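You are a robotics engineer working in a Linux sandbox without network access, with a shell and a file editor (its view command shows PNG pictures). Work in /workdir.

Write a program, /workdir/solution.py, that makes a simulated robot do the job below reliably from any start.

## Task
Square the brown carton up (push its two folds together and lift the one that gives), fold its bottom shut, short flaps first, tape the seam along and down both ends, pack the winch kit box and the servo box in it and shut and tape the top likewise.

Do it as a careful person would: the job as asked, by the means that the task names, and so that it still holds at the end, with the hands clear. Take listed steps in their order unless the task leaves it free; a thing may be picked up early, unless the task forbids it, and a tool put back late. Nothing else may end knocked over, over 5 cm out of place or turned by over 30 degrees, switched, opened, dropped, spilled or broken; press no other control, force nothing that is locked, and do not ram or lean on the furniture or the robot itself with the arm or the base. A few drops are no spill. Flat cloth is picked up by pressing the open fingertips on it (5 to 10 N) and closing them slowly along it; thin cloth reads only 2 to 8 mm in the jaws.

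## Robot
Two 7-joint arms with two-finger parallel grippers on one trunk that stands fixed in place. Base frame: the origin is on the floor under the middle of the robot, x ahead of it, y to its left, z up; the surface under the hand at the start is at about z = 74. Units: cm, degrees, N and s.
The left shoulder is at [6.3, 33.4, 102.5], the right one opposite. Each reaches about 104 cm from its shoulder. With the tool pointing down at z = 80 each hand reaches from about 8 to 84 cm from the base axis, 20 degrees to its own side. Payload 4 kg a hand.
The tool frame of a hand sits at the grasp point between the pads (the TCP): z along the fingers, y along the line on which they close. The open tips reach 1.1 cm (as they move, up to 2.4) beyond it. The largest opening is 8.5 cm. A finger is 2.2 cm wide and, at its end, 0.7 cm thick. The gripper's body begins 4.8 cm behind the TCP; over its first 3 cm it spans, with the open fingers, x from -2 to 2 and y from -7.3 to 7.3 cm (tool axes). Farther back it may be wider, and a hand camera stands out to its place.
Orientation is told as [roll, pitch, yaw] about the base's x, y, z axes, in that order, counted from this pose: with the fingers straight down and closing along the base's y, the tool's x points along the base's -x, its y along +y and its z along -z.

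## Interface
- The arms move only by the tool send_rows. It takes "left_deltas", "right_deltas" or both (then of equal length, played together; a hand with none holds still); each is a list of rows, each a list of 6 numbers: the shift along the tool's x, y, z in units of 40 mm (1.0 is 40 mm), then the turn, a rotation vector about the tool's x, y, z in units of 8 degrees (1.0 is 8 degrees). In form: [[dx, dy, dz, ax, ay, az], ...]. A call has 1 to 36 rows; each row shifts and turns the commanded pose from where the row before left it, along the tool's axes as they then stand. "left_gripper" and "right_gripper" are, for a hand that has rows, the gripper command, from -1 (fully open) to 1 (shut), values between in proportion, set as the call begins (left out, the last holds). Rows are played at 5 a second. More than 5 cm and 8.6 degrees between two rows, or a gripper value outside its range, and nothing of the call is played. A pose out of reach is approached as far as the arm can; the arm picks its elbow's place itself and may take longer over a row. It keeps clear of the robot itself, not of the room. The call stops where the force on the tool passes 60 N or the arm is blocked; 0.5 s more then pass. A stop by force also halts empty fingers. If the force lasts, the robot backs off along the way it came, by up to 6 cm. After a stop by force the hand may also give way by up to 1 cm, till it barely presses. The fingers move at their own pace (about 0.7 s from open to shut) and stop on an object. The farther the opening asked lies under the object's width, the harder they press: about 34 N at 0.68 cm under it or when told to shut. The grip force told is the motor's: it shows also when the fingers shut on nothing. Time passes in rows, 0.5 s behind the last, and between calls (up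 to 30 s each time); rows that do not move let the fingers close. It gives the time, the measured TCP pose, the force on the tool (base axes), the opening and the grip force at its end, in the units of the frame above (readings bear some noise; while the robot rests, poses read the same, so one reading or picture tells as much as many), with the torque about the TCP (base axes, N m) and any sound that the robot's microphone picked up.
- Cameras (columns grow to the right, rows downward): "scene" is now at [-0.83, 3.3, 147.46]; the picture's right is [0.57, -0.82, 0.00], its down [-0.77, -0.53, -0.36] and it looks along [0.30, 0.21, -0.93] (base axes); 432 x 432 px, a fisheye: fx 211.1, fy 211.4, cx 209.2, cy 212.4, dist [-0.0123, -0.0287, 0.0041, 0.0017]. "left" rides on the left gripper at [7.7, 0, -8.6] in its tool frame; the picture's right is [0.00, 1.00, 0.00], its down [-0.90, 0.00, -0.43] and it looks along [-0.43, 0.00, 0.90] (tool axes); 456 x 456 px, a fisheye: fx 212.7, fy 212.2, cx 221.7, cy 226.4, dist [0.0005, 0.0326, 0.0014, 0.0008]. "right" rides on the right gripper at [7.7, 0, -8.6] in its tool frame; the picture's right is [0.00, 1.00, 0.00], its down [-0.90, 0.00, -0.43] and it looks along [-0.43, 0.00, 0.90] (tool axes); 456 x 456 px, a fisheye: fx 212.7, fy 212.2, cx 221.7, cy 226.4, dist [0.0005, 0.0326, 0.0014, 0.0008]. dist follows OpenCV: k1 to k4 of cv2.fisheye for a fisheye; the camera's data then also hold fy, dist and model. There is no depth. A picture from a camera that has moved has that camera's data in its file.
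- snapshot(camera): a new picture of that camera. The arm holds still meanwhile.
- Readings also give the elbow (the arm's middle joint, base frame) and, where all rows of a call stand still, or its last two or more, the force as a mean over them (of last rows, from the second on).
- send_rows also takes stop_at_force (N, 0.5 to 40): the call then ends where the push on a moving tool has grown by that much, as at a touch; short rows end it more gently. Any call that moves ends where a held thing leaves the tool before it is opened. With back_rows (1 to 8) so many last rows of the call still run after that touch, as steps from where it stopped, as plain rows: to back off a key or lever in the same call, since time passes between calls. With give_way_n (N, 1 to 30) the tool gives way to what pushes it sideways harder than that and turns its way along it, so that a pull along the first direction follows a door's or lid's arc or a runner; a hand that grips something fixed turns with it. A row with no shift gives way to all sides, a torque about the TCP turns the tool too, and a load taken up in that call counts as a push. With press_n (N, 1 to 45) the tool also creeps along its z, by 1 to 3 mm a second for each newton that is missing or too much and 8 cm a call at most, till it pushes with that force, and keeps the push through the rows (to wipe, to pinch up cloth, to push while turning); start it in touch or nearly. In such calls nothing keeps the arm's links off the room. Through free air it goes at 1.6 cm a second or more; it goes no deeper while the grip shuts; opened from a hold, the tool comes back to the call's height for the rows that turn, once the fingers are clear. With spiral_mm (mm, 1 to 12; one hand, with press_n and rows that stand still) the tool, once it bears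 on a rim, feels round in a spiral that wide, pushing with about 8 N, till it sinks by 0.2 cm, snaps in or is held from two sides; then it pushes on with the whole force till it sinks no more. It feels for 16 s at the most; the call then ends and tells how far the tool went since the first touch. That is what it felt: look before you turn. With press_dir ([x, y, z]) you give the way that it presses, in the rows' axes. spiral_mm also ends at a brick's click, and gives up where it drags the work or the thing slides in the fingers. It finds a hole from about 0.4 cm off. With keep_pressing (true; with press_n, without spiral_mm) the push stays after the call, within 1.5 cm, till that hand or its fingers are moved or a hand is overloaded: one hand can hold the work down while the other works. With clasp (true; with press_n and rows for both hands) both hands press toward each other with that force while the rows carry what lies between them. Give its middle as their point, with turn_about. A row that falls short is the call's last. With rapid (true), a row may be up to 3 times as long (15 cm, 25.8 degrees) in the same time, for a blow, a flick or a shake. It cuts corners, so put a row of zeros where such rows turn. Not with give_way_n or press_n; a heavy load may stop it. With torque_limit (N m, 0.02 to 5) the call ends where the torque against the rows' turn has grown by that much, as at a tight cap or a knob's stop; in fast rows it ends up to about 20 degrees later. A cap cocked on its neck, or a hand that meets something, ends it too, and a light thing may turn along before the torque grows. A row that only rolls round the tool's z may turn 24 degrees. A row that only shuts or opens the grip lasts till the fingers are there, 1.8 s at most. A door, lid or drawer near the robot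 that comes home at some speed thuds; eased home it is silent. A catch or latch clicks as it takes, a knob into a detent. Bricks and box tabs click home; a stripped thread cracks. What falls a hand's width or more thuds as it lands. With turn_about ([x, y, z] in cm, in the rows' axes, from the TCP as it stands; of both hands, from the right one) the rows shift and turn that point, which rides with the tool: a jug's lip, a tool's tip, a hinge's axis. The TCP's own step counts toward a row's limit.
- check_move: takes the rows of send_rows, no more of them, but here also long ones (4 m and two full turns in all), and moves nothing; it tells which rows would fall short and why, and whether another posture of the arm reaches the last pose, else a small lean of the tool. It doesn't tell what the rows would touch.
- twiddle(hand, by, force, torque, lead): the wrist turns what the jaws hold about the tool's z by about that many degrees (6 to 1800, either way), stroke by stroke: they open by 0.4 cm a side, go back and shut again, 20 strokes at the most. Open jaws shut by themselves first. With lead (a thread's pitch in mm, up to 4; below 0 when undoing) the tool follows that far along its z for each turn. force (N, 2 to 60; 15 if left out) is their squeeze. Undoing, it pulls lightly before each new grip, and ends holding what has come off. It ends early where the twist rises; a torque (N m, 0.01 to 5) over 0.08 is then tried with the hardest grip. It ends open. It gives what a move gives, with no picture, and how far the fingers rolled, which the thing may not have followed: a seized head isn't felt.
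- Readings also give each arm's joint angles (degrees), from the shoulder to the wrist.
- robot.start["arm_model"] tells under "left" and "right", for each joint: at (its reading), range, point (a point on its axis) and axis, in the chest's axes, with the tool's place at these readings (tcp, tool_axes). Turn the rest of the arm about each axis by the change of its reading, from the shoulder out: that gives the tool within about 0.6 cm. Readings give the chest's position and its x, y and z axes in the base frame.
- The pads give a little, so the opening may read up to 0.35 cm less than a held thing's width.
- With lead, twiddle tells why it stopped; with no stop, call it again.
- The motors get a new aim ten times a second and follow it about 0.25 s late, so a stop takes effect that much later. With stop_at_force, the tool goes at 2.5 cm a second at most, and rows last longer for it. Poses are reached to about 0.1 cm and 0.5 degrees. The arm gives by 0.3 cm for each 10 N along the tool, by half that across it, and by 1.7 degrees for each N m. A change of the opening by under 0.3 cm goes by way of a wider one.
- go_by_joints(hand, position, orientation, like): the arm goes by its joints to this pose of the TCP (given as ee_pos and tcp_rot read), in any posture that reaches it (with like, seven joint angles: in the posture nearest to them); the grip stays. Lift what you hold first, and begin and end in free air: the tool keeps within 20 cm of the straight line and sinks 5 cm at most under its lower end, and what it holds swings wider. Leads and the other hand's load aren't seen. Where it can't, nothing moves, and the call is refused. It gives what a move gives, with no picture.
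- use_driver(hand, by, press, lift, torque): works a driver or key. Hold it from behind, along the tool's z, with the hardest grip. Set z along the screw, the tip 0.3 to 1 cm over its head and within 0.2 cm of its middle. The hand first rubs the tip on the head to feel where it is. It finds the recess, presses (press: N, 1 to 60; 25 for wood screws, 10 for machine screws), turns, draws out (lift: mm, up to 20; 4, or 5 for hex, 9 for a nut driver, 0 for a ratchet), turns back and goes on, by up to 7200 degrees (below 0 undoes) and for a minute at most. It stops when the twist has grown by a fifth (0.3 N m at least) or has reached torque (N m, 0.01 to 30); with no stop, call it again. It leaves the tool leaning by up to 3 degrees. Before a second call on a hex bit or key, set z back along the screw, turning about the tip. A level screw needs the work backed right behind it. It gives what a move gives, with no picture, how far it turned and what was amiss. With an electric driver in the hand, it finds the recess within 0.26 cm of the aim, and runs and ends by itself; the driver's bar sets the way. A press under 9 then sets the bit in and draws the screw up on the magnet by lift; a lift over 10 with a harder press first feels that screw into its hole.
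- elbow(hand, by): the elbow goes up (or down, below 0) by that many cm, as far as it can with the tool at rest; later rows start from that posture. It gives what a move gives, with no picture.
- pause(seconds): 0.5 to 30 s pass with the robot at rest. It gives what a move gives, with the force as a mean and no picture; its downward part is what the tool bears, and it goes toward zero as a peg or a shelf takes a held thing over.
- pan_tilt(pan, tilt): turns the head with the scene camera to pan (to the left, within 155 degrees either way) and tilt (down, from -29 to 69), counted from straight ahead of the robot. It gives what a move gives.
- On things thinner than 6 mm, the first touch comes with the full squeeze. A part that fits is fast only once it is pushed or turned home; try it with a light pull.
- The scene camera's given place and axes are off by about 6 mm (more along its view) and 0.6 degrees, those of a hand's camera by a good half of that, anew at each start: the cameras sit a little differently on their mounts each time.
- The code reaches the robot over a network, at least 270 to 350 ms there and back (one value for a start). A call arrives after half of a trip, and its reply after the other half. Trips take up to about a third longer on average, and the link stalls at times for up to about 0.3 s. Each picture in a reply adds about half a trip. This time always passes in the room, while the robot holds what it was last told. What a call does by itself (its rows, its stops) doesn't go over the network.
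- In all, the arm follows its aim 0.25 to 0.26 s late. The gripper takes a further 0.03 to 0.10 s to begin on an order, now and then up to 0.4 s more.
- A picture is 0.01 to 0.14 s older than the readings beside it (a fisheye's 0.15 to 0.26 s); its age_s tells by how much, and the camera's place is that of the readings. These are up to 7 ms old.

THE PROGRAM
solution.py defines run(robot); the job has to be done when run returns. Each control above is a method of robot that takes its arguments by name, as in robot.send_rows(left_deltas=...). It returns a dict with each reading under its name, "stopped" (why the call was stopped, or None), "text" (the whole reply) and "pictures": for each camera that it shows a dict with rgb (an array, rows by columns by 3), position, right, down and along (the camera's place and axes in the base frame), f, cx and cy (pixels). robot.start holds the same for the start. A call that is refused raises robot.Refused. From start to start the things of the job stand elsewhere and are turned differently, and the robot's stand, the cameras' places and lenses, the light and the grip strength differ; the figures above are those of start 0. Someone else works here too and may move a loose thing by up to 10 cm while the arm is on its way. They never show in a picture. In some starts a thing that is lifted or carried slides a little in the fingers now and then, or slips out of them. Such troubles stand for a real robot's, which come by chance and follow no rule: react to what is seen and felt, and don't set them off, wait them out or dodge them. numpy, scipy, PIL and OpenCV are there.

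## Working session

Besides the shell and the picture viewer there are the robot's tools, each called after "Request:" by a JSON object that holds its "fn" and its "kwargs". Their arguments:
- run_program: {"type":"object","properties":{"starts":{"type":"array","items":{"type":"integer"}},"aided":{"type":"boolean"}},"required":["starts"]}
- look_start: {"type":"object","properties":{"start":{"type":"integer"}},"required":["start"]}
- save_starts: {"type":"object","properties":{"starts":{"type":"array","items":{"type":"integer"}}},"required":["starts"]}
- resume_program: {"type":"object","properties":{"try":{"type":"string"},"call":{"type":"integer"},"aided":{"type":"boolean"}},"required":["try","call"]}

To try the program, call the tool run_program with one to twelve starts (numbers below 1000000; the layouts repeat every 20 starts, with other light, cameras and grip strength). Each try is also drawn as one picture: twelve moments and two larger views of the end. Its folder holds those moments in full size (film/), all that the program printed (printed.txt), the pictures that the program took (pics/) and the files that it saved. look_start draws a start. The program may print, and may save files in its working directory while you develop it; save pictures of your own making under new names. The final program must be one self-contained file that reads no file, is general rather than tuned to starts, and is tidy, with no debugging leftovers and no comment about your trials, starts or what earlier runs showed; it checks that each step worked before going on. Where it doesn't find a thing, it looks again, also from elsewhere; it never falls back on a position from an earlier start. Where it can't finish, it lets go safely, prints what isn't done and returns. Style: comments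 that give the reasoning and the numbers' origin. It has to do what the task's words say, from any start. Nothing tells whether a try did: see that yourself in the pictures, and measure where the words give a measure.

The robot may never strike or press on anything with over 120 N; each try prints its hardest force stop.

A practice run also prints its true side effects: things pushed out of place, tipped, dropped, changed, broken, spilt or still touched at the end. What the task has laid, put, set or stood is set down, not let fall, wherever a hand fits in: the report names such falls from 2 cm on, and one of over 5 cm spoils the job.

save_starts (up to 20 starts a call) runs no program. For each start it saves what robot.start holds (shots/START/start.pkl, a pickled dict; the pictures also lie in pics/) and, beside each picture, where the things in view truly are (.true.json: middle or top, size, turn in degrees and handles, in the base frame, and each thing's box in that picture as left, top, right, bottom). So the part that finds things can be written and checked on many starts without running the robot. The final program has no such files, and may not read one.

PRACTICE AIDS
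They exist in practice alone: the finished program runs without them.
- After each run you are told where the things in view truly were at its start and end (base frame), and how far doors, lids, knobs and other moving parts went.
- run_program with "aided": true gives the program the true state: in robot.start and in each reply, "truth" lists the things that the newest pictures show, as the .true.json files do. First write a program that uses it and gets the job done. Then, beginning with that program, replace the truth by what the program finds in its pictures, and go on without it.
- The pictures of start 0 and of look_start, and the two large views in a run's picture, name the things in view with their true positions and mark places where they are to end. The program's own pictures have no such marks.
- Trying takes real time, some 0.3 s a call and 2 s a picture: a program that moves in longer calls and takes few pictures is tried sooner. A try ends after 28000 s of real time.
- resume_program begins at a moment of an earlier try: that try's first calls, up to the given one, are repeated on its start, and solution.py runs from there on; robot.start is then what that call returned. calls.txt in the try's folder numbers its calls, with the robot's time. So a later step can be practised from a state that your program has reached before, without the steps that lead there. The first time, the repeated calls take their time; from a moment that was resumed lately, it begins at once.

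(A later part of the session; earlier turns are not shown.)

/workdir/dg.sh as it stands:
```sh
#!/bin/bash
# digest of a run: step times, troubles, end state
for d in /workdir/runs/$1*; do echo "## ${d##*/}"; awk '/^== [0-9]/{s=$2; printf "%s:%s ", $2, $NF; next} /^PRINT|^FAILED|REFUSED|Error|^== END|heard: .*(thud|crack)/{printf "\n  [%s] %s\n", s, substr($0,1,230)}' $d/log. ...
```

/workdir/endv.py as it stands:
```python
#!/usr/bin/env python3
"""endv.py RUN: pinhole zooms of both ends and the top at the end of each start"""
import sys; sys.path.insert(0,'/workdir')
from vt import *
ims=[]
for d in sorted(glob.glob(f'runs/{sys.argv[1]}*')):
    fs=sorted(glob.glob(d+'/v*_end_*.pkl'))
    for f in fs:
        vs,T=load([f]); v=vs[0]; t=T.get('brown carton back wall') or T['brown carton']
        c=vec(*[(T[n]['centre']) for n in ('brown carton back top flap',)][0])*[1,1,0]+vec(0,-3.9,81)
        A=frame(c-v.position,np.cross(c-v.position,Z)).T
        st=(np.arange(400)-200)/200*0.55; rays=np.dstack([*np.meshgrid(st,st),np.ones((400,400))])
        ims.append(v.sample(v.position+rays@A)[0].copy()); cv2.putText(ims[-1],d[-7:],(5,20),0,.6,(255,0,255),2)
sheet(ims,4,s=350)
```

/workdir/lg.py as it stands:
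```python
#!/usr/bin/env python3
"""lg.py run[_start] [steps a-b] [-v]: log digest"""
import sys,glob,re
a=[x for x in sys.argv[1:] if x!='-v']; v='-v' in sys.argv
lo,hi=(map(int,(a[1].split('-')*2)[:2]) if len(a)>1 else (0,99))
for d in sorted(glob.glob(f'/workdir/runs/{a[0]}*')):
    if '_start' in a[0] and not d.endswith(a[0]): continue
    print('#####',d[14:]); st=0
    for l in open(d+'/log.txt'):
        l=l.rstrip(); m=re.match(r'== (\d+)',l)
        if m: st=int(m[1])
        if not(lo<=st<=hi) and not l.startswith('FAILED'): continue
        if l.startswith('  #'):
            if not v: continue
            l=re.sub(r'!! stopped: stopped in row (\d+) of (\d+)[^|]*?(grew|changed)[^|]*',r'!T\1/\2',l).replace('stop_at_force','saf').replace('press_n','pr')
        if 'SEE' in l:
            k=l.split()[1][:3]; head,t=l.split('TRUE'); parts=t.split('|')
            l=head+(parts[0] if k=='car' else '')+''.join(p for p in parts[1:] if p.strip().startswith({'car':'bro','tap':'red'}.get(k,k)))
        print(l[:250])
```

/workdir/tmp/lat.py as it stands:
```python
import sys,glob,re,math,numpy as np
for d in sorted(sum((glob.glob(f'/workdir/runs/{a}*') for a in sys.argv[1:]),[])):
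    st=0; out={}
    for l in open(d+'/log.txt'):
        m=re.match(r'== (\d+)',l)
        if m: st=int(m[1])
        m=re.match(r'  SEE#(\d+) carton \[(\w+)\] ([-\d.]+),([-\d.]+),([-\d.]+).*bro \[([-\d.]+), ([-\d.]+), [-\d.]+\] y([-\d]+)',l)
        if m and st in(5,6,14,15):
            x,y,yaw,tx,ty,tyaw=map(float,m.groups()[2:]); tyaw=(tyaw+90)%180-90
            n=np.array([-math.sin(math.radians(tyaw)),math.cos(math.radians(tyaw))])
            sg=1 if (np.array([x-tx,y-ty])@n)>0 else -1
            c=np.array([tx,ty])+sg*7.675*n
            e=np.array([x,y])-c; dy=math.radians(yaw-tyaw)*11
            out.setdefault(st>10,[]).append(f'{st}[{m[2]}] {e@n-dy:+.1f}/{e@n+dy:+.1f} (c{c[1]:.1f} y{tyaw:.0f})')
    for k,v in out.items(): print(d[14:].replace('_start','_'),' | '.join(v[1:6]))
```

Request:
{"fn": "run_program", "kwargs": {"starts": [48,49,51,53,56,57,59,65], "aided": true}}

```text
start 48: the program ran to its end; ended at 871 s after 369 calls; force stops 0; side effects: none; picture: runs/072_start48/film.png
truly, at the start (base frame, cm): brown carton middle [49.6, 1.4, 74.2], turned -94.0 degrees; winch kit box middle [33.9, 28.1, 76.2], turned -65.0 degrees; brown carton inside top [45.1, 1.7, 81.8], turned -94.0 degrees; servo box middle [55.6, 27.2, 75.8], turned -74.0 degrees; brown carton back wall middle [48.5, -13.6, 75.1], turned to 178.0 degrees (shut 90.0, open 0.0); brown carton back bottom flap middle [39.6, -12.9, 75.1], turned to 0.0 degrees (shut 90.0, open 0.0); brown carton front bottom flap middle [40.7, 2.0, 74.2], turned to 0.0 degrees (shut 90.0, open 0.0); brown carton left wall middle [49.9, 4.9, 74.8], turned to 2.0 degrees (shut 90.0, open 0.0); brown carton left bottom flap middle [41.4, 5.5, 74.8], turned to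 0.0 degrees (shut 90.0, open 0.0); brown carton back top flap middle [57.3, -14.2, 75.1], turned to 0.0 degrees (shut 90.0, open 0.0); brown carton front top flap middle [58.5, 0.7, 74.2], turned to 0.0 degrees (shut 90.0, open 0.0); brown carton left top flap middle [58.3, 4.2, 74.8], turned to 0.0 degrees (shut 90.0, open 0.0); teal club t-shirt middle [75.1, 33.1, 77.8]; carton leaflet middle [78.7, -9.9, 87.3], turned -107.0 degrees
truly, at the end (base frame, cm): brown carton middle [42.6, -21.4, 79.2], turned -176.0 degrees; brown carton back top flap middle [41.3, -9.9, 84.3], turned to 90.4 degrees (shut 90.0, open 0.0); brown carton front top flap middle [42.4, -17.6, 84.3], turned to 90.3 degrees (shut 90.0, open 0.0); red tape gun middle [45.3, -45.7, 76.9], turned 18.0 degrees; brown carton back wall middle [41.0, -6.1, 79.2], turned to 91.8 degrees (shut 90.0, open 0.0); brown carton left top flap middle [49.2, -13.3, 83.7], turned to 92.6 degrees (shut 90.0, open 0.0); brown carton right top flap middle [34.5, -14.2, 83.8], turned to 92.0 degrees (shut 90.0, open 0.0); brown carton right wall middle [30.7, -14.6, 79.2], turned to 88.2 degrees (shut 90.0, open 0.0)
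truly, parts that move: brown carton back wall turns from 90 (shut) to 0 (open) degrees: 178 at the start, 45 to 178 on the way, 91.8 at the end; brown carton back bottom flap turns from 90 (shut) to 0 (open) degrees: 0 at the start, 0 to 90.4 on the way, 90.1 at the end; brown carton front bottom flap turns from 90 (shut) to 0 (open) degrees: 0 at the start, -0.1 to 90.4 on the way, 90 at the end; brown carton left wall turns from 90 (shut) to 0 (open) degrees: 2 at the start, 2 to 135 on the way, 88.2 at the end; brown carton left bottom flap turns from 90 (shut) to 0 (open) degrees: 0 at the start, 0 to 167.3 on the way, 89.7 at the end; brown carton back top flap turns from 90 (shut) to 0 (open) degrees: 0 at the start, -6.8 to 90.4 on the way, 90.4 at the end; brown carton front top flap turns from 90 (shut) to 0 (open) degrees: 0 at the start, -6.6 to 90.4 on the way, 90.3 at the end; brown carton left top flap turns from 90 (shut) to 0 (open) degrees: 0 at the start, 0 to 169.9 on the way, 92.6 at the end

start 49: the program ran to its end; ended at 1866 s after 738 calls; force stops 0; side effects: none; picture: runs/072_start49/film.png
truly, at the start (base frame, cm): brown carton middle [49.3, -5.7, 74.2], turned -89.0 degrees; winch kit box middle [34.0, 11.0, 76.2], turned -11.0 degrees; brown carton inside top [44.9, -5.7, 81.8], turned -89.0 degrees; servo box middle [42.3, 20.8, 75.8], turned 145.0 degrees; brown carton back wall middle [49.5, -20.7, 75.1], turned to 178.0 degrees (shut 90.0, open 0.0); brown carton back top flap middle [58.4, -20.5, 75.1], turned to 0.0 degrees (shut 90.0, open 0.0); brown carton back bottom flap middle [40.6, -20.8, 75.1], turned to 0.0 degrees (shut 90.0, open 0.0); brown carton front top flap middle [58.2,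 -5.6, 74.2], turned to 0.0 degrees (shut 90.0, open 0.0); brown carton left wall middle [49.3, -2.2, 74.8], turned to 2.0 degrees (shut 90.0, open 0.0); brown carton front bottom flap middle [40.4, -5.8, 74.2], turned to 0.0 degrees (shut 90.0, open 0.0); carton leaflet middle [78.7, -16.4, 87.3], turned -85.0 degrees; brown carton left top flap middle [57.8, -2.1, 74.8], turned to 0.0 degrees (shut 90.0, open 0.0); brown carton left bottom flap middle [40.8, -2.3, 74.8], turned to 0.0 degrees (shut 90.0, open 0.0); red tape gun middle [44.6, -47.5, 76.9], turned 24.0 degrees; teal club t-shirt middle [75.1, 28.1, 77.8]
truly, at the end (base frame, cm): brown carton middle [42.9, -21.0, 79.2], turned -174.0 degrees; brown carton back top flap middle [41.2, -9.6, 84.3], turned to 90.4 degrees (shut 90.0, open 0.0); brown carton front top flap middle [42.5, -17.2, 84.3], turned to 90.2 degrees (shut 90.0, open 0.0); red tape gun middle [44.5, -47.8, 76.9], turned 24.0 degrees; brown carton back wall middle [40.8, -5.8, 79.2], turned to 92.0 degrees (shut 90.0, open 0.0); brown carton right top flap middle [34.5, -14.1, 83.7], turned to 92.5 degrees (shut 90.0, open 0.0); brown carton right wall middle [30.7, -14.6, 79.2], turned to 88.0 degrees (shut 90.0, open 0.0)
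truly, parts that move: brown carton back wall turns from 90 (shut) to 0 (open) degrees: 178 at the start, 45 to 178 on the way, 92 at the end; brown carton back top flap turns from 90 (shut) to 0 (open) degrees: 0 at the start, -7.8 to 90.4 on the way, 90.4 at the end; brown carton back bottom flap turns from 90 (shut) to 0 (open) degrees: 0 at the start, -1.5 to 90.4 on the way, 90 at the end; brown carton front top flap turns from 90 (shut) to 0 (open) degrees: 0 at the start, -8.2 to 90.4 on the way, 90.2 at the end; brown carton left wall turns from 90 (shut) to 0 (open) degrees: 2 at the start, 2 to 135 on the way, 88 at the end; brown carton front bottom flap turns from 90 (shut) to 0 (open) degrees: 0 at the start, -1.5 to 90.5 on the way, 90 at the end; brown carton left top flap turns from 90 (shut) to 0 (open) degrees: 0 at the start, 0 to 169.1 on the way, 92.5 at the end; brown carton left bottom flap turns from 90 (shut) to 0 (open) degrees: 0 at the start, 0 to 171.7 on the way, 90.7 at the end

start 51: the program ran to its end; ended at 906 s after 390 calls; force stops 0; side effects: none; picture: runs/072_start51/film.png
truly, at the start (base frame, cm): brown carton middle [49.5, -6.0, 74.2], turned -90.0 degrees; winch kit box middle [44.1, 12.8, 76.2], turned 60.0 degrees; brown carton inside top [45.0, -6.0, 81.8], turned -90.0 degrees; servo box middle [62.6, 25.0, 75.8], turned 70.0 degrees; brown carton back wall middle [49.5, -21.0, 75.1], turned to 178.0 degrees (shut 90.0, open 0.0); brown carton back top flap middle [58.4, -21.0, 75.1], turned to 0.0 degrees (shut 90.0, open 0.0); brown carton front top flap middle [58.4, -6.0, 74.2], turned to 0.0 degrees (shut 90.0, open 0.0); brown carton left wall middle [49.5, -2.5, 74.8], turned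 to 2.0 degrees (shut 90.0, open 0.0); brown carton left top flap middle [58.0, -2.5, 74.8], turned to 0.0 degrees (shut 90.0, open 0.0); brown carton back bottom flap middle [40.6, -21.0, 75.1], turned to 0.0 degrees (shut 90.0, open 0.0); carton leaflet middle [77.5, -13.5, 87.3], turned -90.0 degrees; brown carton front bottom flap middle [40.6, -6.0, 74.2], turned to 0.0 degrees (shut 90.0, open 0.0); brown carton left bottom flap middle [41.0, -2.5, 74.8], turned to 0.0 degrees (shut 90.0, open 0.0); teal club t-shirt middle [80.1, 28.2, 77.8]; red tape gun middle [50.5, -46.4, 76.9], turned 0.0 degrees
truly, at the end (base frame, cm): brown carton middle [46.1, -21.6, 79.2], turned -175.0 degrees; brown carton back top flap middle [44.5, -10.2, 84.3], turned to 90.3 degrees (shut 90.0, open 0.0); brown carton front top flap middle [45.7, -17.8, 84.3], turned to 90.3 degrees (shut 90.0, open 0.0); brown carton back wall middle [44.1, -6.4, 79.2], turned to 92.2 degrees (shut 90.0, open 0.0); red tape gun middle [50.2, -46.4, 76.9], turned 0.0 degrees; brown carton right top flap middle [37.7, -14.5, 83.8], turned to 91.5 degrees (shut 90.0, open 0.0); brown carton right wall middle [33.9, -15.0, 79.2], turned to 87.8 degrees (shut 90.0, open 0.0)
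truly, parts that move: brown carton back wall turns from 90 (shut) to 0 (open) degrees: 178 at the start, 45 to 178 on the way, 92.2 at the end; brown carton back top flap turns from 90 (shut) to 0 (open) degrees: 0 at the start, -6.4 to 90.4 on the way, 90.3 at the end; brown carton front top flap turns from 90 (shut) to 0 (open) degrees: 0 at the start, -6.5 to 90.4 on the way, 90.3 at the end; brown carton left wall turns from 90 (shut) to 0 (open) degrees: 2 at the start, 2 to 135 on the way, 87.8 at the end; brown carton left top flap turns from 90 (shut) to 0 (open) degrees: 0 at the start, 0 to 168.9 on the way, 91.7 at the end; brown carton back bottom flap turns from 90 (shut) to 0 (open) degrees: 0 at the start, 0 to 90.4 on the way, 90.1 at the end; brown carton front bottom flap turns from 90 (shut) to 0 (open) degrees: 0 at the start, -0.2 to 90.4 on the way, 90 at the end; brown carton left bottom flap turns from 90 (shut) to 0 (open) degrees: 0 at the start, 0 to 172 on the way, 91.1 at the end

start 53: the program ran to its end; ended at 881 s after 384 calls; force stops 0; side effects: none; picture: runs/072_start53/film.png
truly, at the start (base frame, cm): brown carton middle [54.5, -6.0, 74.2], turned -119.0 degrees; winch kit box middle [52.3, 29.1, 76.2], turned 7.0 degrees; brown carton inside top [50.6, -3.8, 81.8], turned -119.0 degrees; servo box middle [53.9, 15.2, 75.8], turned 19.0 degrees; brown carton back bottom flap middle [39.4, -14.7, 75.1], turned to 0.0 degrees (shut 90.0, open 0.0); brown carton back wall middle [47.2, -19.1, 75.1], turned to 178.0 degrees (shut 90.0, open 0.0); brown carton back top flap middle [55.0, -23.4, 75.1], turned to 0.0 degrees (shut 90.0, open 0.0); brown carton front bottom flap middle [46.7, -1.7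, 74.2], turned to 0.0 degrees (shut 90.0, open 0.0); brown carton left bottom flap middle [48.8, 1.2, 74.8], turned to 0.0 degrees (shut 90.0, open 0.0); brown carton left wall middle [56.2, -2.9, 74.8], turned to 2.0 degrees (shut 90.0, open 0.0); brown carton front top flap middle [62.2, -10.3, 74.2], turned to 0.0 degrees (shut 90.0, open 0.0); teal club t-shirt middle [80.1, 28.1, 77.8]; brown carton left top flap middle [63.6, -7.0, 74.8], turned to 0.0 degrees (shut 90.0, open 0.0); red tape gun middle [55.8, -45.3, 76.9], turned -5.0 degrees
truly, at the end (base frame, cm): brown carton middle [46.6, -21.9, 79.2], turned -176.0 degrees; brown carton front top flap middle [46.4, -18.1, 84.3], turned to 90.3 degrees (shut 90.0, open 0.0); brown carton back top flap middle [45.2, -10.4, 84.3], turned to 90.4 degrees (shut 90.0, open 0.0); brown carton back wall middle [44.9, -6.6, 79.2], turned to 92.2 degrees (shut 90.0, open 0.0); brown carton right top flap middle [38.4, -14.7, 83.7], turned to 92.5 degrees (shut 90.0, open 0.0); red tape gun middle [55.8, -45.2, 76.9], turned -5.0 degrees; brown carton right wall middle [34.6, -15.1, 79.2], turned to 87.8 degrees (shut 90.0, open 0.0)
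truly, parts that move: brown carton back bottom flap turns from 90 (shut) to 0 (open) degrees: 0 at the start, -1.5 to 90.4 on the way, 90.1 at the end; brown carton back wall turns from 90 (shut) to 0 (open) degrees: 178 at the start, 45 to 178 on the way, 92.2 at the end; brown carton back top flap turns from 90 (shut) to 0 (open) degrees: 0 at the start, -6.6 to 90.4 on the way, 90.4 at the end; brown carton front bottom flap turns from 90 (shut) to 0 (open) degrees: 0 at the start, -1.5 to 90.4 on the way, 90 at the end; brown carton left bottom flap turns from 90 (shut) to 0 (open) degrees: 0 at the start, 0 to 167.5 on the way, 89.7 at the end; brown carton left wall turns from 90 (shut) to 0 (open) degrees: 2 at the start, 2 to 135 on the way, 87.8 at the end; brown carton front top flap turns from 90 (shut) to 0 (open) degrees: 0 at the start, -6.7 to 90.4 on the way, 90.3 at the end; brown carton left top flap turns from 90 (shut) to 0 (open) degrees: 0 at the start, 0 to 167.4 on the way, 91.4 at the end

start 56: the program ran to its end; ended at 995 s after 441 calls; force stops 0; side effects: none; picture: runs/072_start56/film.png
truly, at the start (base frame, cm): brown carton middle [49.2, -21.7, 74.2], turned -79.0 degrees; winch kit box middle [43.6, 2.1, 76.2], turned -170.0 degrees; brown carton inside top [44.8, -22.6, 81.8], turned -79.0 degrees; servo box middle [61.0, 5.8, 75.8], turned -33.0 degrees; brown carton back bottom flap middle [43.4, -38.1, 75.1], turned to 0.0 degrees (shut 90.0, open 0.0); brown carton back wall middle [52.2, -36.4, 75.1], turned to 178.0 degrees (shut 90.0, open 0.0); red tape gun middle [47.3, -55.2, 76.9], turned -1.0 degrees; brown carton back top flap middle [60.9, -34.6, 75.1], turned to 0.0 degrees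 (shut 90.0, open 0.0); brown carton front bottom flap middle [40.5, -23.4, 74.2], turned to 0.0 degrees (shut 90.0, open 0.0); brown carton left bottom flap middle [40.2, -19.9, 74.8], turned to 0.0 degrees (shut 90.0, open 0.0); brown carton left wall middle [48.5, -18.2, 74.8], turned to 2.0 degrees (shut 90.0, open 0.0); brown carton left top flap middle [56.8, -16.6, 74.8], turned to 0.0 degrees (shut 90.0, open 0.0); brown carton front top flap middle [57.9, -19.9, 74.2], turned to 0.0 degrees (shut 90.0, open 0.0); teal club t-shirt middle [80.1, 13.2, 77.8]; carton leaflet middle [80.3, -29.5, 87.3], turned -101.0 degrees
truly, at the end (base frame, cm): brown carton middle [46.5, -21.5, 79.2], turned -175.0 degrees; brown carton back top flap middle [45.1, -10.0, 84.3], turned to 90.4 degrees (shut 90.0, open 0.0); brown carton front top flap middle [46.1, -17.7, 84.3], turned to 90.3 degrees (shut 90.0, open 0.0); brown carton back wall middle [44.7, -6.2, 79.2], turned to 91.3 degrees (shut 90.0, open 0.0); brown carton right top flap middle [38.3, -14.5, 83.7], turned to 92.7 degrees (shut 90.0, open 0.0); red tape gun middle [47.1, -54.9, 76.9], turned -1.0 degrees; brown carton right wall middle [34.5, -14.9, 79.2], turned to 88.7 degrees (shut 90.0, open 0.0); carton leaflet middle [80.3, -29.5, 87.3], turned -101.0 degrees
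truly, parts that move: brown carton back bottom flap turns from 90 (shut) to 0 (open) degrees: 0 at the start, 0 to 90.5 on the way, 90.2 at the end; brown carton back wall turns from 90 (shut) to 0 (open) degrees: 178 at the start, 45 to 178 on the way, 91.3 at the end; brown carton back top flap turns from 90 (shut) to 0 (open) degrees: 0 at the start, -7.4 to 90.5 on the way, 90.4 at the end; brown carton front bottom flap turns from 90 (shut) to 0 (open) degrees: 0 at the start, -0.1 to 90.4 on the way, 90.1 at the end; brown carton left bottom flap turns from 90 (shut) to 0 (open) degrees: 0 at the start, 0 to 169.5 on the way, 89.7 at the end; brown carton left wall turns from 90 (shut) to 0 (open) degrees: 2 at the start, 2 to 135 on the way, 88.7 at the end; brown carton left top flap turns from 90 (shut) to 0 (open) degrees: 0 at the start, 0 to 169.9 on the way, 93.1 at the end; brown carton front top flap turns from 90 (shut) to 0 (open) degrees: 0 at the start, -7.4 to 90.5 on the way, 90.3 at the end

start 57: the program ran to its end; ended at 852 s after 364 calls; force stops 0; side effects: none; picture: runs/072_start57/film.png
truly, at the start (base frame, cm): brown carton middle [47.3, -1.3, 74.2], turned -86.0 degrees; winch kit box middle [42.7, 25.1, 76.2], turned -82.0 degrees; brown carton inside top [42.8, -1.6, 81.8], turned -86.0 degrees; servo box middle [55.1, 17.3, 75.8], turned 2.0 degrees; brown carton back wall middle [48.2, -16.3, 75.1], turned to 178.0 degrees (shut 90.0, open 0.0); brown carton back top flap middle [57.1, -15.7, 75.1], turned to 0.0 degrees (shut 90.0, open 0.0); brown carton back bottom flap middle [39.3, -16.8, 75.1], turned to 0.0 degrees (shut 90.0, open 0.0); carton leaflet middle [77.7, -10.1, 87.3],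 turned -99.0 degrees; brown carton front top flap middle [56.1, -0.8, 74.2], turned to 0.0 degrees (shut 90.0, open 0.0); brown carton left wall middle [47.1, 2.2, 74.8], turned to 2.0 degrees (shut 90.0, open 0.0); brown carton left top flap middle [55.5, 2.7, 74.8], turned to 0.0 degrees (shut 90.0, open 0.0); brown carton front bottom flap middle [38.4, -1.9, 74.2], turned to 0.0 degrees (shut 90.0, open 0.0); brown carton left bottom flap middle [38.6, 1.7, 74.8], turned to 0.0 degrees (shut 90.0, open 0.0); red tape gun middle [53.7, -43.4, 76.9], turned 4.0 degrees
truly, at the end (base frame, cm): brown carton middle [46.1, -21.7, 79.2], turned -175.0 degrees; brown carton front top flap middle [45.8, -17.9, 84.3], turned to 90.3 degrees (shut 90.0, open 0.0); brown carton back top flap middle [44.7, -10.2, 84.3], turned to 90.4 degrees (shut 90.0, open 0.0); brown carton back wall middle [44.4, -6.4, 79.2], turned to 91.8 degrees (shut 90.0, open 0.0); red tape gun middle [53.5, -43.5, 76.9], turned 5.0 degrees; brown carton right top flap middle [37.9, -14.5, 83.7], turned to 92.8 degrees (shut 90.0, open 0.0); brown carton right wall middle [34.1, -14.9, 79.2], turned to 88.2 degrees (shut 90.0, open 0.0)
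truly, parts that move: brown carton back wall turns from 90 (shut) to 0 (open) degrees: 178 at the start, 45 to 178 on the way, 91.8 at the end; brown carton back top flap turns from 90 (shut) to 0 (open) degrees: 0 at the start, -7 to 90.4 on the way, 90.4 at the end; brown carton back bottom flap turns from 90 (shut) to 0 (open) degrees: 0 at the start, -1.5 to 90.4 on the way, 90.1 at the end; brown carton front top flap turns from 90 (shut) to 0 (open) degrees: 0 at the start, -7.1 to 90.4 on the way, 90.3 at the end; brown carton left wall turns from 90 (shut) to 0 (open) degrees: 2 at the start, 2 to 135 on the way, 88.2 at the end; brown carton left top flap turns from 90 (shut) to 0 (open) degrees: 0 at the start, 0 to 169.2 on the way, 92.3 at the end; brown carton front bottom flap turns from 90 (shut) to 0 (open) degrees: 0 at the start, -0.7 to 90.5 on the way, 90 at the end; brown carton left bottom flap turns from 90 (shut) to 0 (open) degrees: 0 at the start, 0 to 172 on the way, 90.8 at the end

start 59: the program ran to its end; ended at 912 s after 387 calls; force stops 0; side effects: none; picture: runs/072_start59/film.png
truly, at the start (base frame, cm): winch kit box middle [56.6, 8.6, 76.2], turned -167.0 degrees; brown carton inside top [49.2, -8.5, 81.8], turned -101.0 degrees; servo box middle [48.2, 18.3, 75.8], turned -152.0 degrees; brown carton back wall middle [50.7, -24.0, 75.1], turned to 178.0 degrees (shut 90.0, open 0.0); brown carton back bottom flap middle [42.0, -22.3, 75.1], turned to 0.0 degrees (shut 90.0, open 0.0); brown carton back top flap middle [59.4, -25.7, 75.1], turned to 0.0 degrees (shut 90.0, open 0.0); brown carton left bottom flap middle [45.9, -4.2, 74.8], turned to 0.0 degrees (shut 90.0, open 0.0); brown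 carton left wall middle [54.3, -5.9, 74.8], turned to 2.0 degrees (shut 90.0, open 0.0); brown carton front bottom flap middle [44.9, -7.6, 74.2], turned to 0.0 degrees (shut 90.0, open 0.0); brown carton left top flap middle [62.6, -7.5, 74.8], turned to 0.0 degrees (shut 90.0, open 0.0); brown carton front top flap middle [62.3, -11.0, 74.2], turned to 0.0 degrees (shut 90.0, open 0.0); red tape gun middle [57.4, -50.5, 76.9], turned -1.0 degrees; teal club t-shirt middle [85.1, 23.2, 77.8]
truly, at the end (base frame, cm): brown carton middle [46.1, -21.6, 79.2], turned -174.0 degrees; brown carton front top flap middle [45.7, -17.8, 84.3], turned to 90.2 degrees (shut 90.0, open 0.0); brown carton back top flap middle [44.4, -10.2, 84.3], turned to 90.3 degrees (shut 90.0, open 0.0); brown carton back wall middle [44.0, -6.4, 79.2], turned to 92.0 degrees (shut 90.0, open 0.0); brown carton right top flap middle [37.7, -14.6, 83.8], turned to 91.0 degrees (shut 90.0, open 0.0); red tape gun middle [58.5, -50.3, 76.9], turned 0.0 degrees; brown carton right wall middle [33.9, -15.2, 79.2], turned to 88.0 degrees (shut 90.0, open 0.0)
truly, parts that move: brown carton back wall turns from 90 (shut) to 0 (open) degrees: 178 at the start, 45 to 178 on the way, 92 at the end; brown carton back bottom flap turns from 90 (shut) to 0 (open) degrees: 0 at the start, 0 to 90.5 on the way, 90.2 at the end; brown carton back top flap turns from 90 (shut) to 0 (open) degrees: 0 at the start, -7.6 to 90.4 on the way, 90.3 at the end; brown carton left bottom flap turns from 90 (shut) to 0 (open) degrees: 0 at the start, 0 to 164.9 on the way, 89.7 at the end; brown carton left wall turns from 90 (shut) to 0 (open) degrees: 2 at the start, 2 to 135 on the way, 88 at the end;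 brown carton front bottom flap turns from 90 (shut) to 0 (open) degrees: 0 at the start, 0 to 90.4 on the way, 90 at the end; brown carton left top flap turns from 90 (shut) to 0 (open) degrees: 0 at the start, 0 to 171.3 on the way, 93.3 at the end; brown carton front top flap turns from 90 (shut) to 0 (open) degrees: 0 at the start, -7.8 to 90.4 on the way, 90.2 at the end

start 65: the program ran to its end; ended at 875 s after 380 calls; force stops 0; side effects: none; picture: runs/072_start65/film.png
truly, at the start (base frame, cm): brown carton middle [44.7, 0.0, 74.2], turned -77.0 degrees; winch kit box middle [33.9, 19.9, 76.2], turned 39.0 degrees; brown carton inside top [40.3, -1.0, 81.8], turned -77.0 degrees; servo box middle [47.8, 33.0, 75.8], turned -143.0 degrees; brown carton back top flap middle [56.8, -12.6, 75.1], turned to 0.0 degrees (shut 90.0, open 0.0); brown carton back wall middle [48.1, -14.6, 75.1], turned to 178.0 degrees (shut 90.0, open 0.0); brown carton front top flap middle [53.3, 2.0, 74.2], turned to 0.0 degrees (shut 90.0, open 0.0); carton leaflet middle [77.2, -11.8, 87.3], turned -83.0 degrees; brown carton back bottom flap middle [39.5, -16.7, 75.1], turned to 0.0 degrees (shut 90.0, open 0.0); brown carton left top flap middle [52.1, 5.3, 74.8], turned to 0.0 degrees (shut 90.0, open 0.0); brown carton left wall middle [43.9, 3.4, 74.8], turned to 2.0 degrees (shut 90.0, open 0.0); brown carton front bottom flap middle [36.0, -2.1, 74.2], turned to 0.0 degrees (shut 90.0, open 0.0); brown carton left bottom flap middle [35.6, 1.4, 74.8], turned to 0.0 degrees (shut 90.0, open 0.0); red tape gun middle [43.3, -35.1, 76.9], turned 14.0 degrees; teal club t-shirt middle [75.1, 33.1, 77.8]
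truly, at the end (base frame, cm): brown carton middle [42.6, -18.6, 79.2], turned -175.0 degrees; brown carton front top flap middle [42.3, -14.8, 84.3], turned to 90.3 degrees (shut 90.0, open 0.0); red tape gun middle [43.4, -35.2, 76.9], turned 15.0 degrees; brown carton back top flap middle [41.6, -7.1, 84.3], turned to 90.4 degrees (shut 90.0, open 0.0); brown carton back wall middle [41.3, -3.3, 79.2], turned to 90.5 degrees (shut 90.0, open 0.0); brown carton right top flap middle [34.6, -11.5, 83.8], turned to 92.5 degrees (shut 90.0, open 0.0); brown carton right wall middle [30.8, -11.8, 79.2], turned to 89.5 degrees (shut 90.0, open 0.0)
truly, parts that move: brown carton back top flap turns from 90 (shut) to 0 (open) degrees: 0 at the start, -7.1 to 90.5 on the way, 90.4 at the end; brown carton back wall turns from 90 (shut) to 0 (open) degrees: 178 at the start, 45 to 178 on the way, 90.5 at the end; brown carton front top flap turns from 90 (shut) to 0 (open) degrees: 0 at the start, -7.4 to 90.4 on the way, 90.3 at the end; brown carton back bottom flap turns from 90 (shut) to 0 (open) degrees: 0 at the start, -1.5 to 90.4 on the way, 90.1 at the end; brown carton left top flap turns from 90 (shut) to 0 (open) degrees: 0 at the start, 0 to 169.4 on the way, 92.1 at the end; brown carton left wall turns from 90 (shut) to 0 (open) degrees: 2 at the start, 2 to 135 on the way, 89.5 at the end; brown carton front bottom flap turns from 90 (shut) to 0 (open) degrees: 0 at the start, -1 to 90.4 on the way, 90 at the end; brown carton left bottom flap turns from 90 (shut) to 0 (open) degrees: 0 at the start, 0 to 172 on the way, 92 at the end
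```

```bash
cd /workdir && ./dg.sh 072 | sed -E 's/backB=.*\| win/win/' | cut -c1-200; ./endv.py 072
```

```text
## 072_start48
0:0 1:17 2:115 3:156 4:188 5:214 6:234 7:395 8:443 9:460 10:515 11:567 12:593 13:626 14:655 15:675 
  [15] == END 844 win [41.8, -13.6, 76.5] y-86 t0 | ser [42.
## 072_start49
0:0 1:28 2:161 3:208 4:240 5:267 6:287 
  [6] PRINT Trouble: the strip of tape is not whole.
7:681 8:723 9:741 10:797 11:848 12:876 13:912 14:939 15:959 
  [15] PRINT Trouble: the load slipped out of the hand.
  [15] PRINT Trouble: the strip of tape is not whole.
  [15] PRINT Trouble: the strip of tape is not whole.
  [15] == END 1840 win [41.3, -13.3, 76.6] y-82 t0 | ser [41
## 072_start51
0:0 1:28 2:152 3:199 4:231 5:258 6:277 7:436 8:484 9:503 10:557 11:607 12:634 13:669 14:696 15:716 
  [15] == END 880 win [44.9, -14.3, 76.5] y95 t0 | ser [45.0,
## 072_start53
0:0 1:28 2:158 3:202 4:227 5:255 6:276 7:437 8:476 9:493 10:543 11:588 12:615 13:647 14:674 15:694 
  [15] == END 855 win [45.9, -14.5, 76.5] y94 t0 | ser [45.5
## 072_start56
0:0 1:18 
  [1] PRINT Trouble: the load slipped out of the hand.
  [1] PRINT Trouble: the load slipped out of the hand.
2:237 3:284 4:317 5:343 6:363 7:524 8:573 9:592 10:645 11:695 12:723 13:756 14:783 15:803 
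  [15] == END 969 win [45.6, -13.7, 76.5] y-85 t0 | ser [45.
## 072_start57
0:0 1:28 2:122 3:163 4:188 5:214 6:234 7:394 8:435 9:452 10:509 11:555 12:582 13:617 14:645 15:665 
  [15] == END 826 win [45.0, -13.8, 76.5] y-87 t0 | ser [45.2
## 072_start59
0:0 1:29 2:163 3:210 4:244 5:272 6:292 7:454 8:496 9:514 10:564 11:610 12:638 13:672 14:700 15:721 
  [15] == END 885 win [45.0, -13.8, 76.6] y-84 t0 | ser [45.3
## 072_start65
0:0 1:17 2:144 3:184 4:211 5:239 6:259 7:419 8:470 9:486 10:535 11:580 12:606 13:639 14:668 15:689 
  [15] == END 849 win [41.7, -11.0, 76.5] y94 t0 | ser [41.8
```

View /workdir/tmp/a.png

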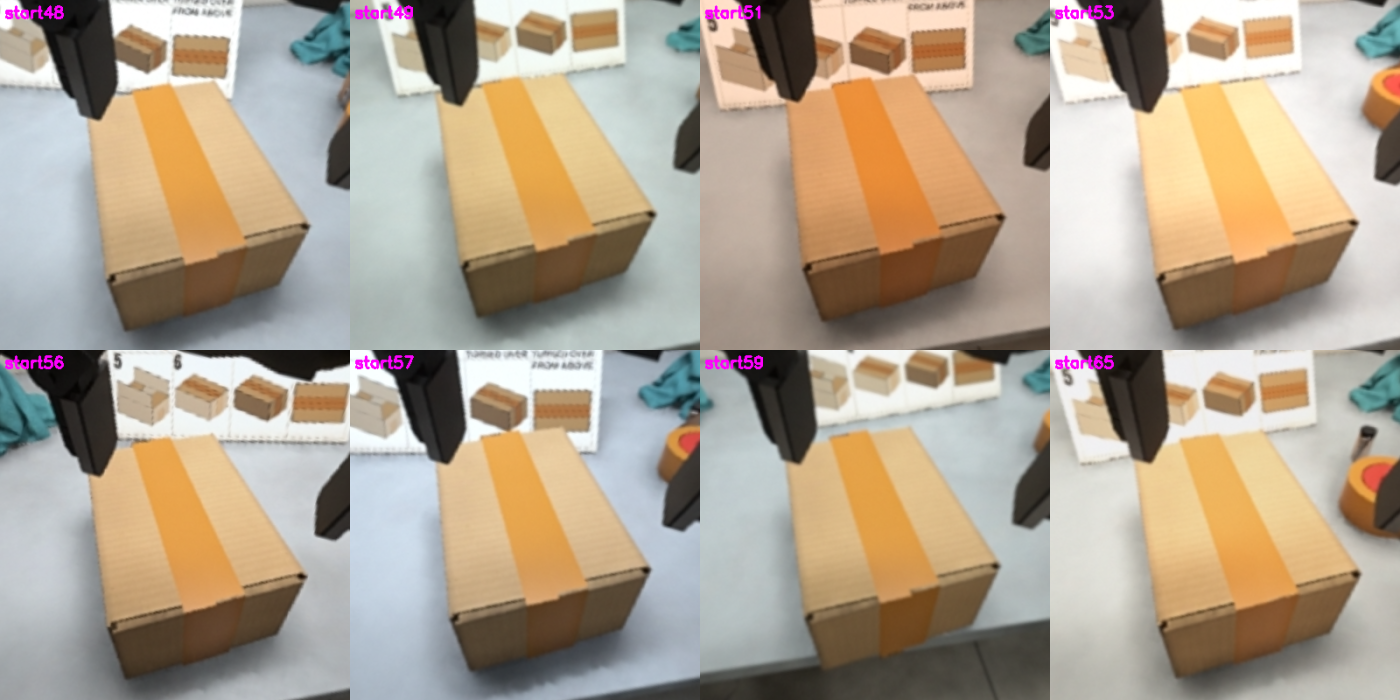

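```bash
cd /workdir && ./lg.py 072_start49 6-6 -v | grep -E "pr=|saf=2.5|SWAP|PRINT|check|heard|SEE.*carton" | sed -E 's/q\[[^]]*\]//g; s/stopped in row ([0-9]+)[^|]*/T\1/; s/ (back|front|left|right)[TBW]=[-0-9]+//g' | cut -c1-120 | sed -n 1,70p; python3 tmp/lat.py 072_start49
```

```text
  SEE#140 carton [90] 44.29,-13.73,3.7 f0.90 f0.92 t0.3    bro [44.6, -21.0, 86.6] y6 t90 
  #143 340s send4 pr=14 keep_pressing=True L[38.2,-14.6,93.6] F[0.0,-1.3,10.0] g8.19 
  SWAP 0.19
  #146 346s send14 saf=2.5 R[58.4,-12.9,106.2] F[1.0,-0.6,-4.6] g2.21  !! T8
  #147 350s send14 pr=7 R[57.6,-13.1,106.3] F[5.3,0.6,-2.3] g2.25 
  #148 351s send4 pr=7 R[57.8,-13.3,107.1] F[6.2,0.5,-3.7] g2.25 
  #149 354s send10 pr=7 R[57.8,-13.3,110.6] F[5.2,0.3,-4.2] g2.25  !! heard: rip, rip, rip
  #152 360s send14 saf=2.5 R[54.8,-13.6,113.5] F[0.1,-0.8,-3.7] g2.21  !! heard: rip | T3
  #153 364s send14 pr=8 R[54.8,-13.5,113.5] F[-0.4,-0.2,4.3] g2.21 
  #154 366s send10 pr=8 R[49.4,-13.8,113.5] F[0.8,0.2,3.9] g2.21  !! heard: rip, rip
  #159 377s send7 pr=14 keep_pressing=True L[43.8,-8.1,93.7] F[0.1,0.5,14.6] g7.18 
  #160 379s send6 pr=8 R[49.4,-13.9,113.5] F[0.1,-0.5,3.8] g2.21 
  #161 382s send10 pr=8 R[44.2,-14.2,113.3] F[7.9,-2.4,2.3] g2.61 
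  #162 384s send12 pr=8 R[42.2,-14.5,113.2] F[3.5,-1.0,-1.8] g2.61  !! heard: rip | T6
  #163 387s send9 pr=8 R[38.2,-14.4,113.5] F[0.5,0.9,2.8] g2.18  !! heard: rip
  #164 390s send10 pr=8 R[32.8,-14.9,113.5] F[1.1,0.2,4.5] g2.18  !! heard: rip, rip
  #166 check every row is in reach
  #167 395s send17  R[14.8,-16.0,102.3] F[-3.5,0.0,-3.2] g2.18  !! heard: rip
  #168 397s send14 saf=2.5 R[15.2,-16.0,102.3] F[0.3,-0.2,-3.5] g2.18  !! T4
  #169 401s send14 pr=7 R[15.6,-15.9,102.5] F[-6.2,-1.1,-1.7] g2.18 
  #170 403s send8 pr=7 R[15.5,-15.9,99.6] F[-5.1,-0.4,-2.9] g2.18  !! heard: rip
  #171 405s send3 pr=7 R[15.6,-15.9,98.9] F[-7.0,0.4,-2.7] g2.18  !! heard: rip
  #172 407s send7 pr=5 R[20.2,-15.7,103.6] F[-0.4,-0.2,-4.5] g2.18 
  #173 409s send3 pr=5 R[21.5,-15.6,104.6] F[0.6,-0.4,-3.9] g2.18 
  #174 410s send2 pr=5 R[23.0,-15.5,105.3] F[-3.2,-0.4,-2.7] g2.18  !! heard: snap
  SEE#191 carton [90] 44.95,-13.36,4.0 f0.71 f0.90 t0.4    bro [45.6, -20.9, 86.6] y6 t90 
PRINT Trouble: the strip of tape is not whole.
  SEE#198 carton [90] 45.22,-13.42,3.8 f0.67 f0.91 t0.4    bro [45.6, -20.9, 86.6] y6 t90 
  SEE#212 carton [90] 45.11,-13.31,3.4 f0.67 f0.90 t0.3    bro [45.6, -20.9, 86.6] y6 t90 
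  SEE#230 carton [90] 44.99,-13.58,6.0 f0.84 f0.93 t0.2    bro [45.6, -20.9, 86.6] y6 t90 
  #233 568s send4 pr=14 keep_pressing=True L[38.9,-14.2,93.3] F[-1.1,1.2,13.9] g8.2 
  SWAP 0.02
  #236 574s send14 saf=2.5 R[59.2,-13.0,106.5] F[0.7,-0.4,-3.3] g2.21  !! T7
  #237 577s send14 pr=7 R[58.6,-13.1,106.5] F[6.3,0.9,-3.9] g2.21  !! heard: rip
  #238 579s send4 pr=7 R[58.8,-12.9,107.0] F[6.6,-0.3,-4.4] g2.24 
  #239 582s send10 pr=7 R[58.9,-12.9,110.8] F[5.7,1.2,-4.8] g2.24  !! heard: rip, rip
  #240 584s send6  R[58.8,-12.9,113.5] F[-0.4,0.6,-5.1] g2.18  !! heard: rip
  #242 589s send14 saf=2.5 R[55.7,-13.2,112.6] F[0.4,0.3,-3.2] g2.18  !! T7
  #243 592s send14 pr=8 R[55.7,-13.2,112.6] F[0.5,-0.6,3.9] g2.18 
  #244 595s send10 pr=8 R[50.1,-13.7,112.6] F[-0.2,1.3,2.9] g2.18  !! heard: rip, rip
  #249 606s send7 pr=14 keep_pressing=True L[44.6,-7.8,93.8] F[-1.7,1.1,14.0] g7.12 
  #250 608s send6 pr=8 R[50.1,-13.6,112.6] F[0.3,-0.7,2.4] g2.18 
  #251 611s send10 pr=8 R[44.6,-14.0,112.6] F[0.9,-0.3,3.4] g2.18  !! heard: rip, rip
  #252 614s send10 pr=8 R[39.1,-14.6,112.6] F[2.0,0.3,3.2] g2.18  !! heard: rip
  #253 616s send10 pr=8 R[33.5,-15.0,112.5] F[1.0,0.7,3.0] g2.18  !! heard: rip, rip
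  #255 check every row is in reach
  #257 624s send14 saf=2.5 R[16.3,-16.4,101.4] F[0.1,0.1,-3.8] g2.18  !! heard: rip | T5
  #258 628s send14 pr=7 R[16.8,-16.4,101.5] F[-6.3,0.2,-2.3] g2.18 
  #259 630s send8 pr=7 R[16.7,-16.4,98.7] F[-7.3,-0.7,-1.8] g2.18  !! heard: rip, rip
  #260 632s send3 pr=7 R[16.7,-16.4,97.9] F[-6.5,-0.1,-3.3] g2.18 
  #261 634s send7 pr=5 R[21.2,-16.1,102.6] F[-2.8,-0.6,-3.8] g2.18 
  #262 636s send3 pr=5 R[22.4,-16.0,103.6] F[0.4,-0.2,-3.8] g2.18 
  #263 637s send2 pr=5 R[24.0,-15.8,104.5] F[-3.2,-0.6,-3.2] g2.18  !! heard: snap
  SEE#279 carton [90] 45.48,-13.59,5.3 f0.68 f0.91 t0.4    bro [45.9, -21.0, 86.6] y7 t90 
072_49 5[45] +0.5/-0.5 (c-13.4 y6) | 6[90] +0.0/-0.9 (c-13.4 y6) | 6[90] +0.3/-0.5 (c-13.3 y6) | 6[90] +0.2/-0.6 (c-13.3 y6) | 6[90] +0.4/-0.6 (c-13.3 y6)
072_49 14[45] -0.0/+0.1 (c-14.2 y6) | 15[45] -0.1/-0.0 (c-13.9 y7) | 15[45] -0.1/+0.1 (c-13.8 y8) | 15[90] -0.5/-0.3 (c-13.8 y8) | 15[90] -0.0/-0.3 (c-13.4 y6)
```

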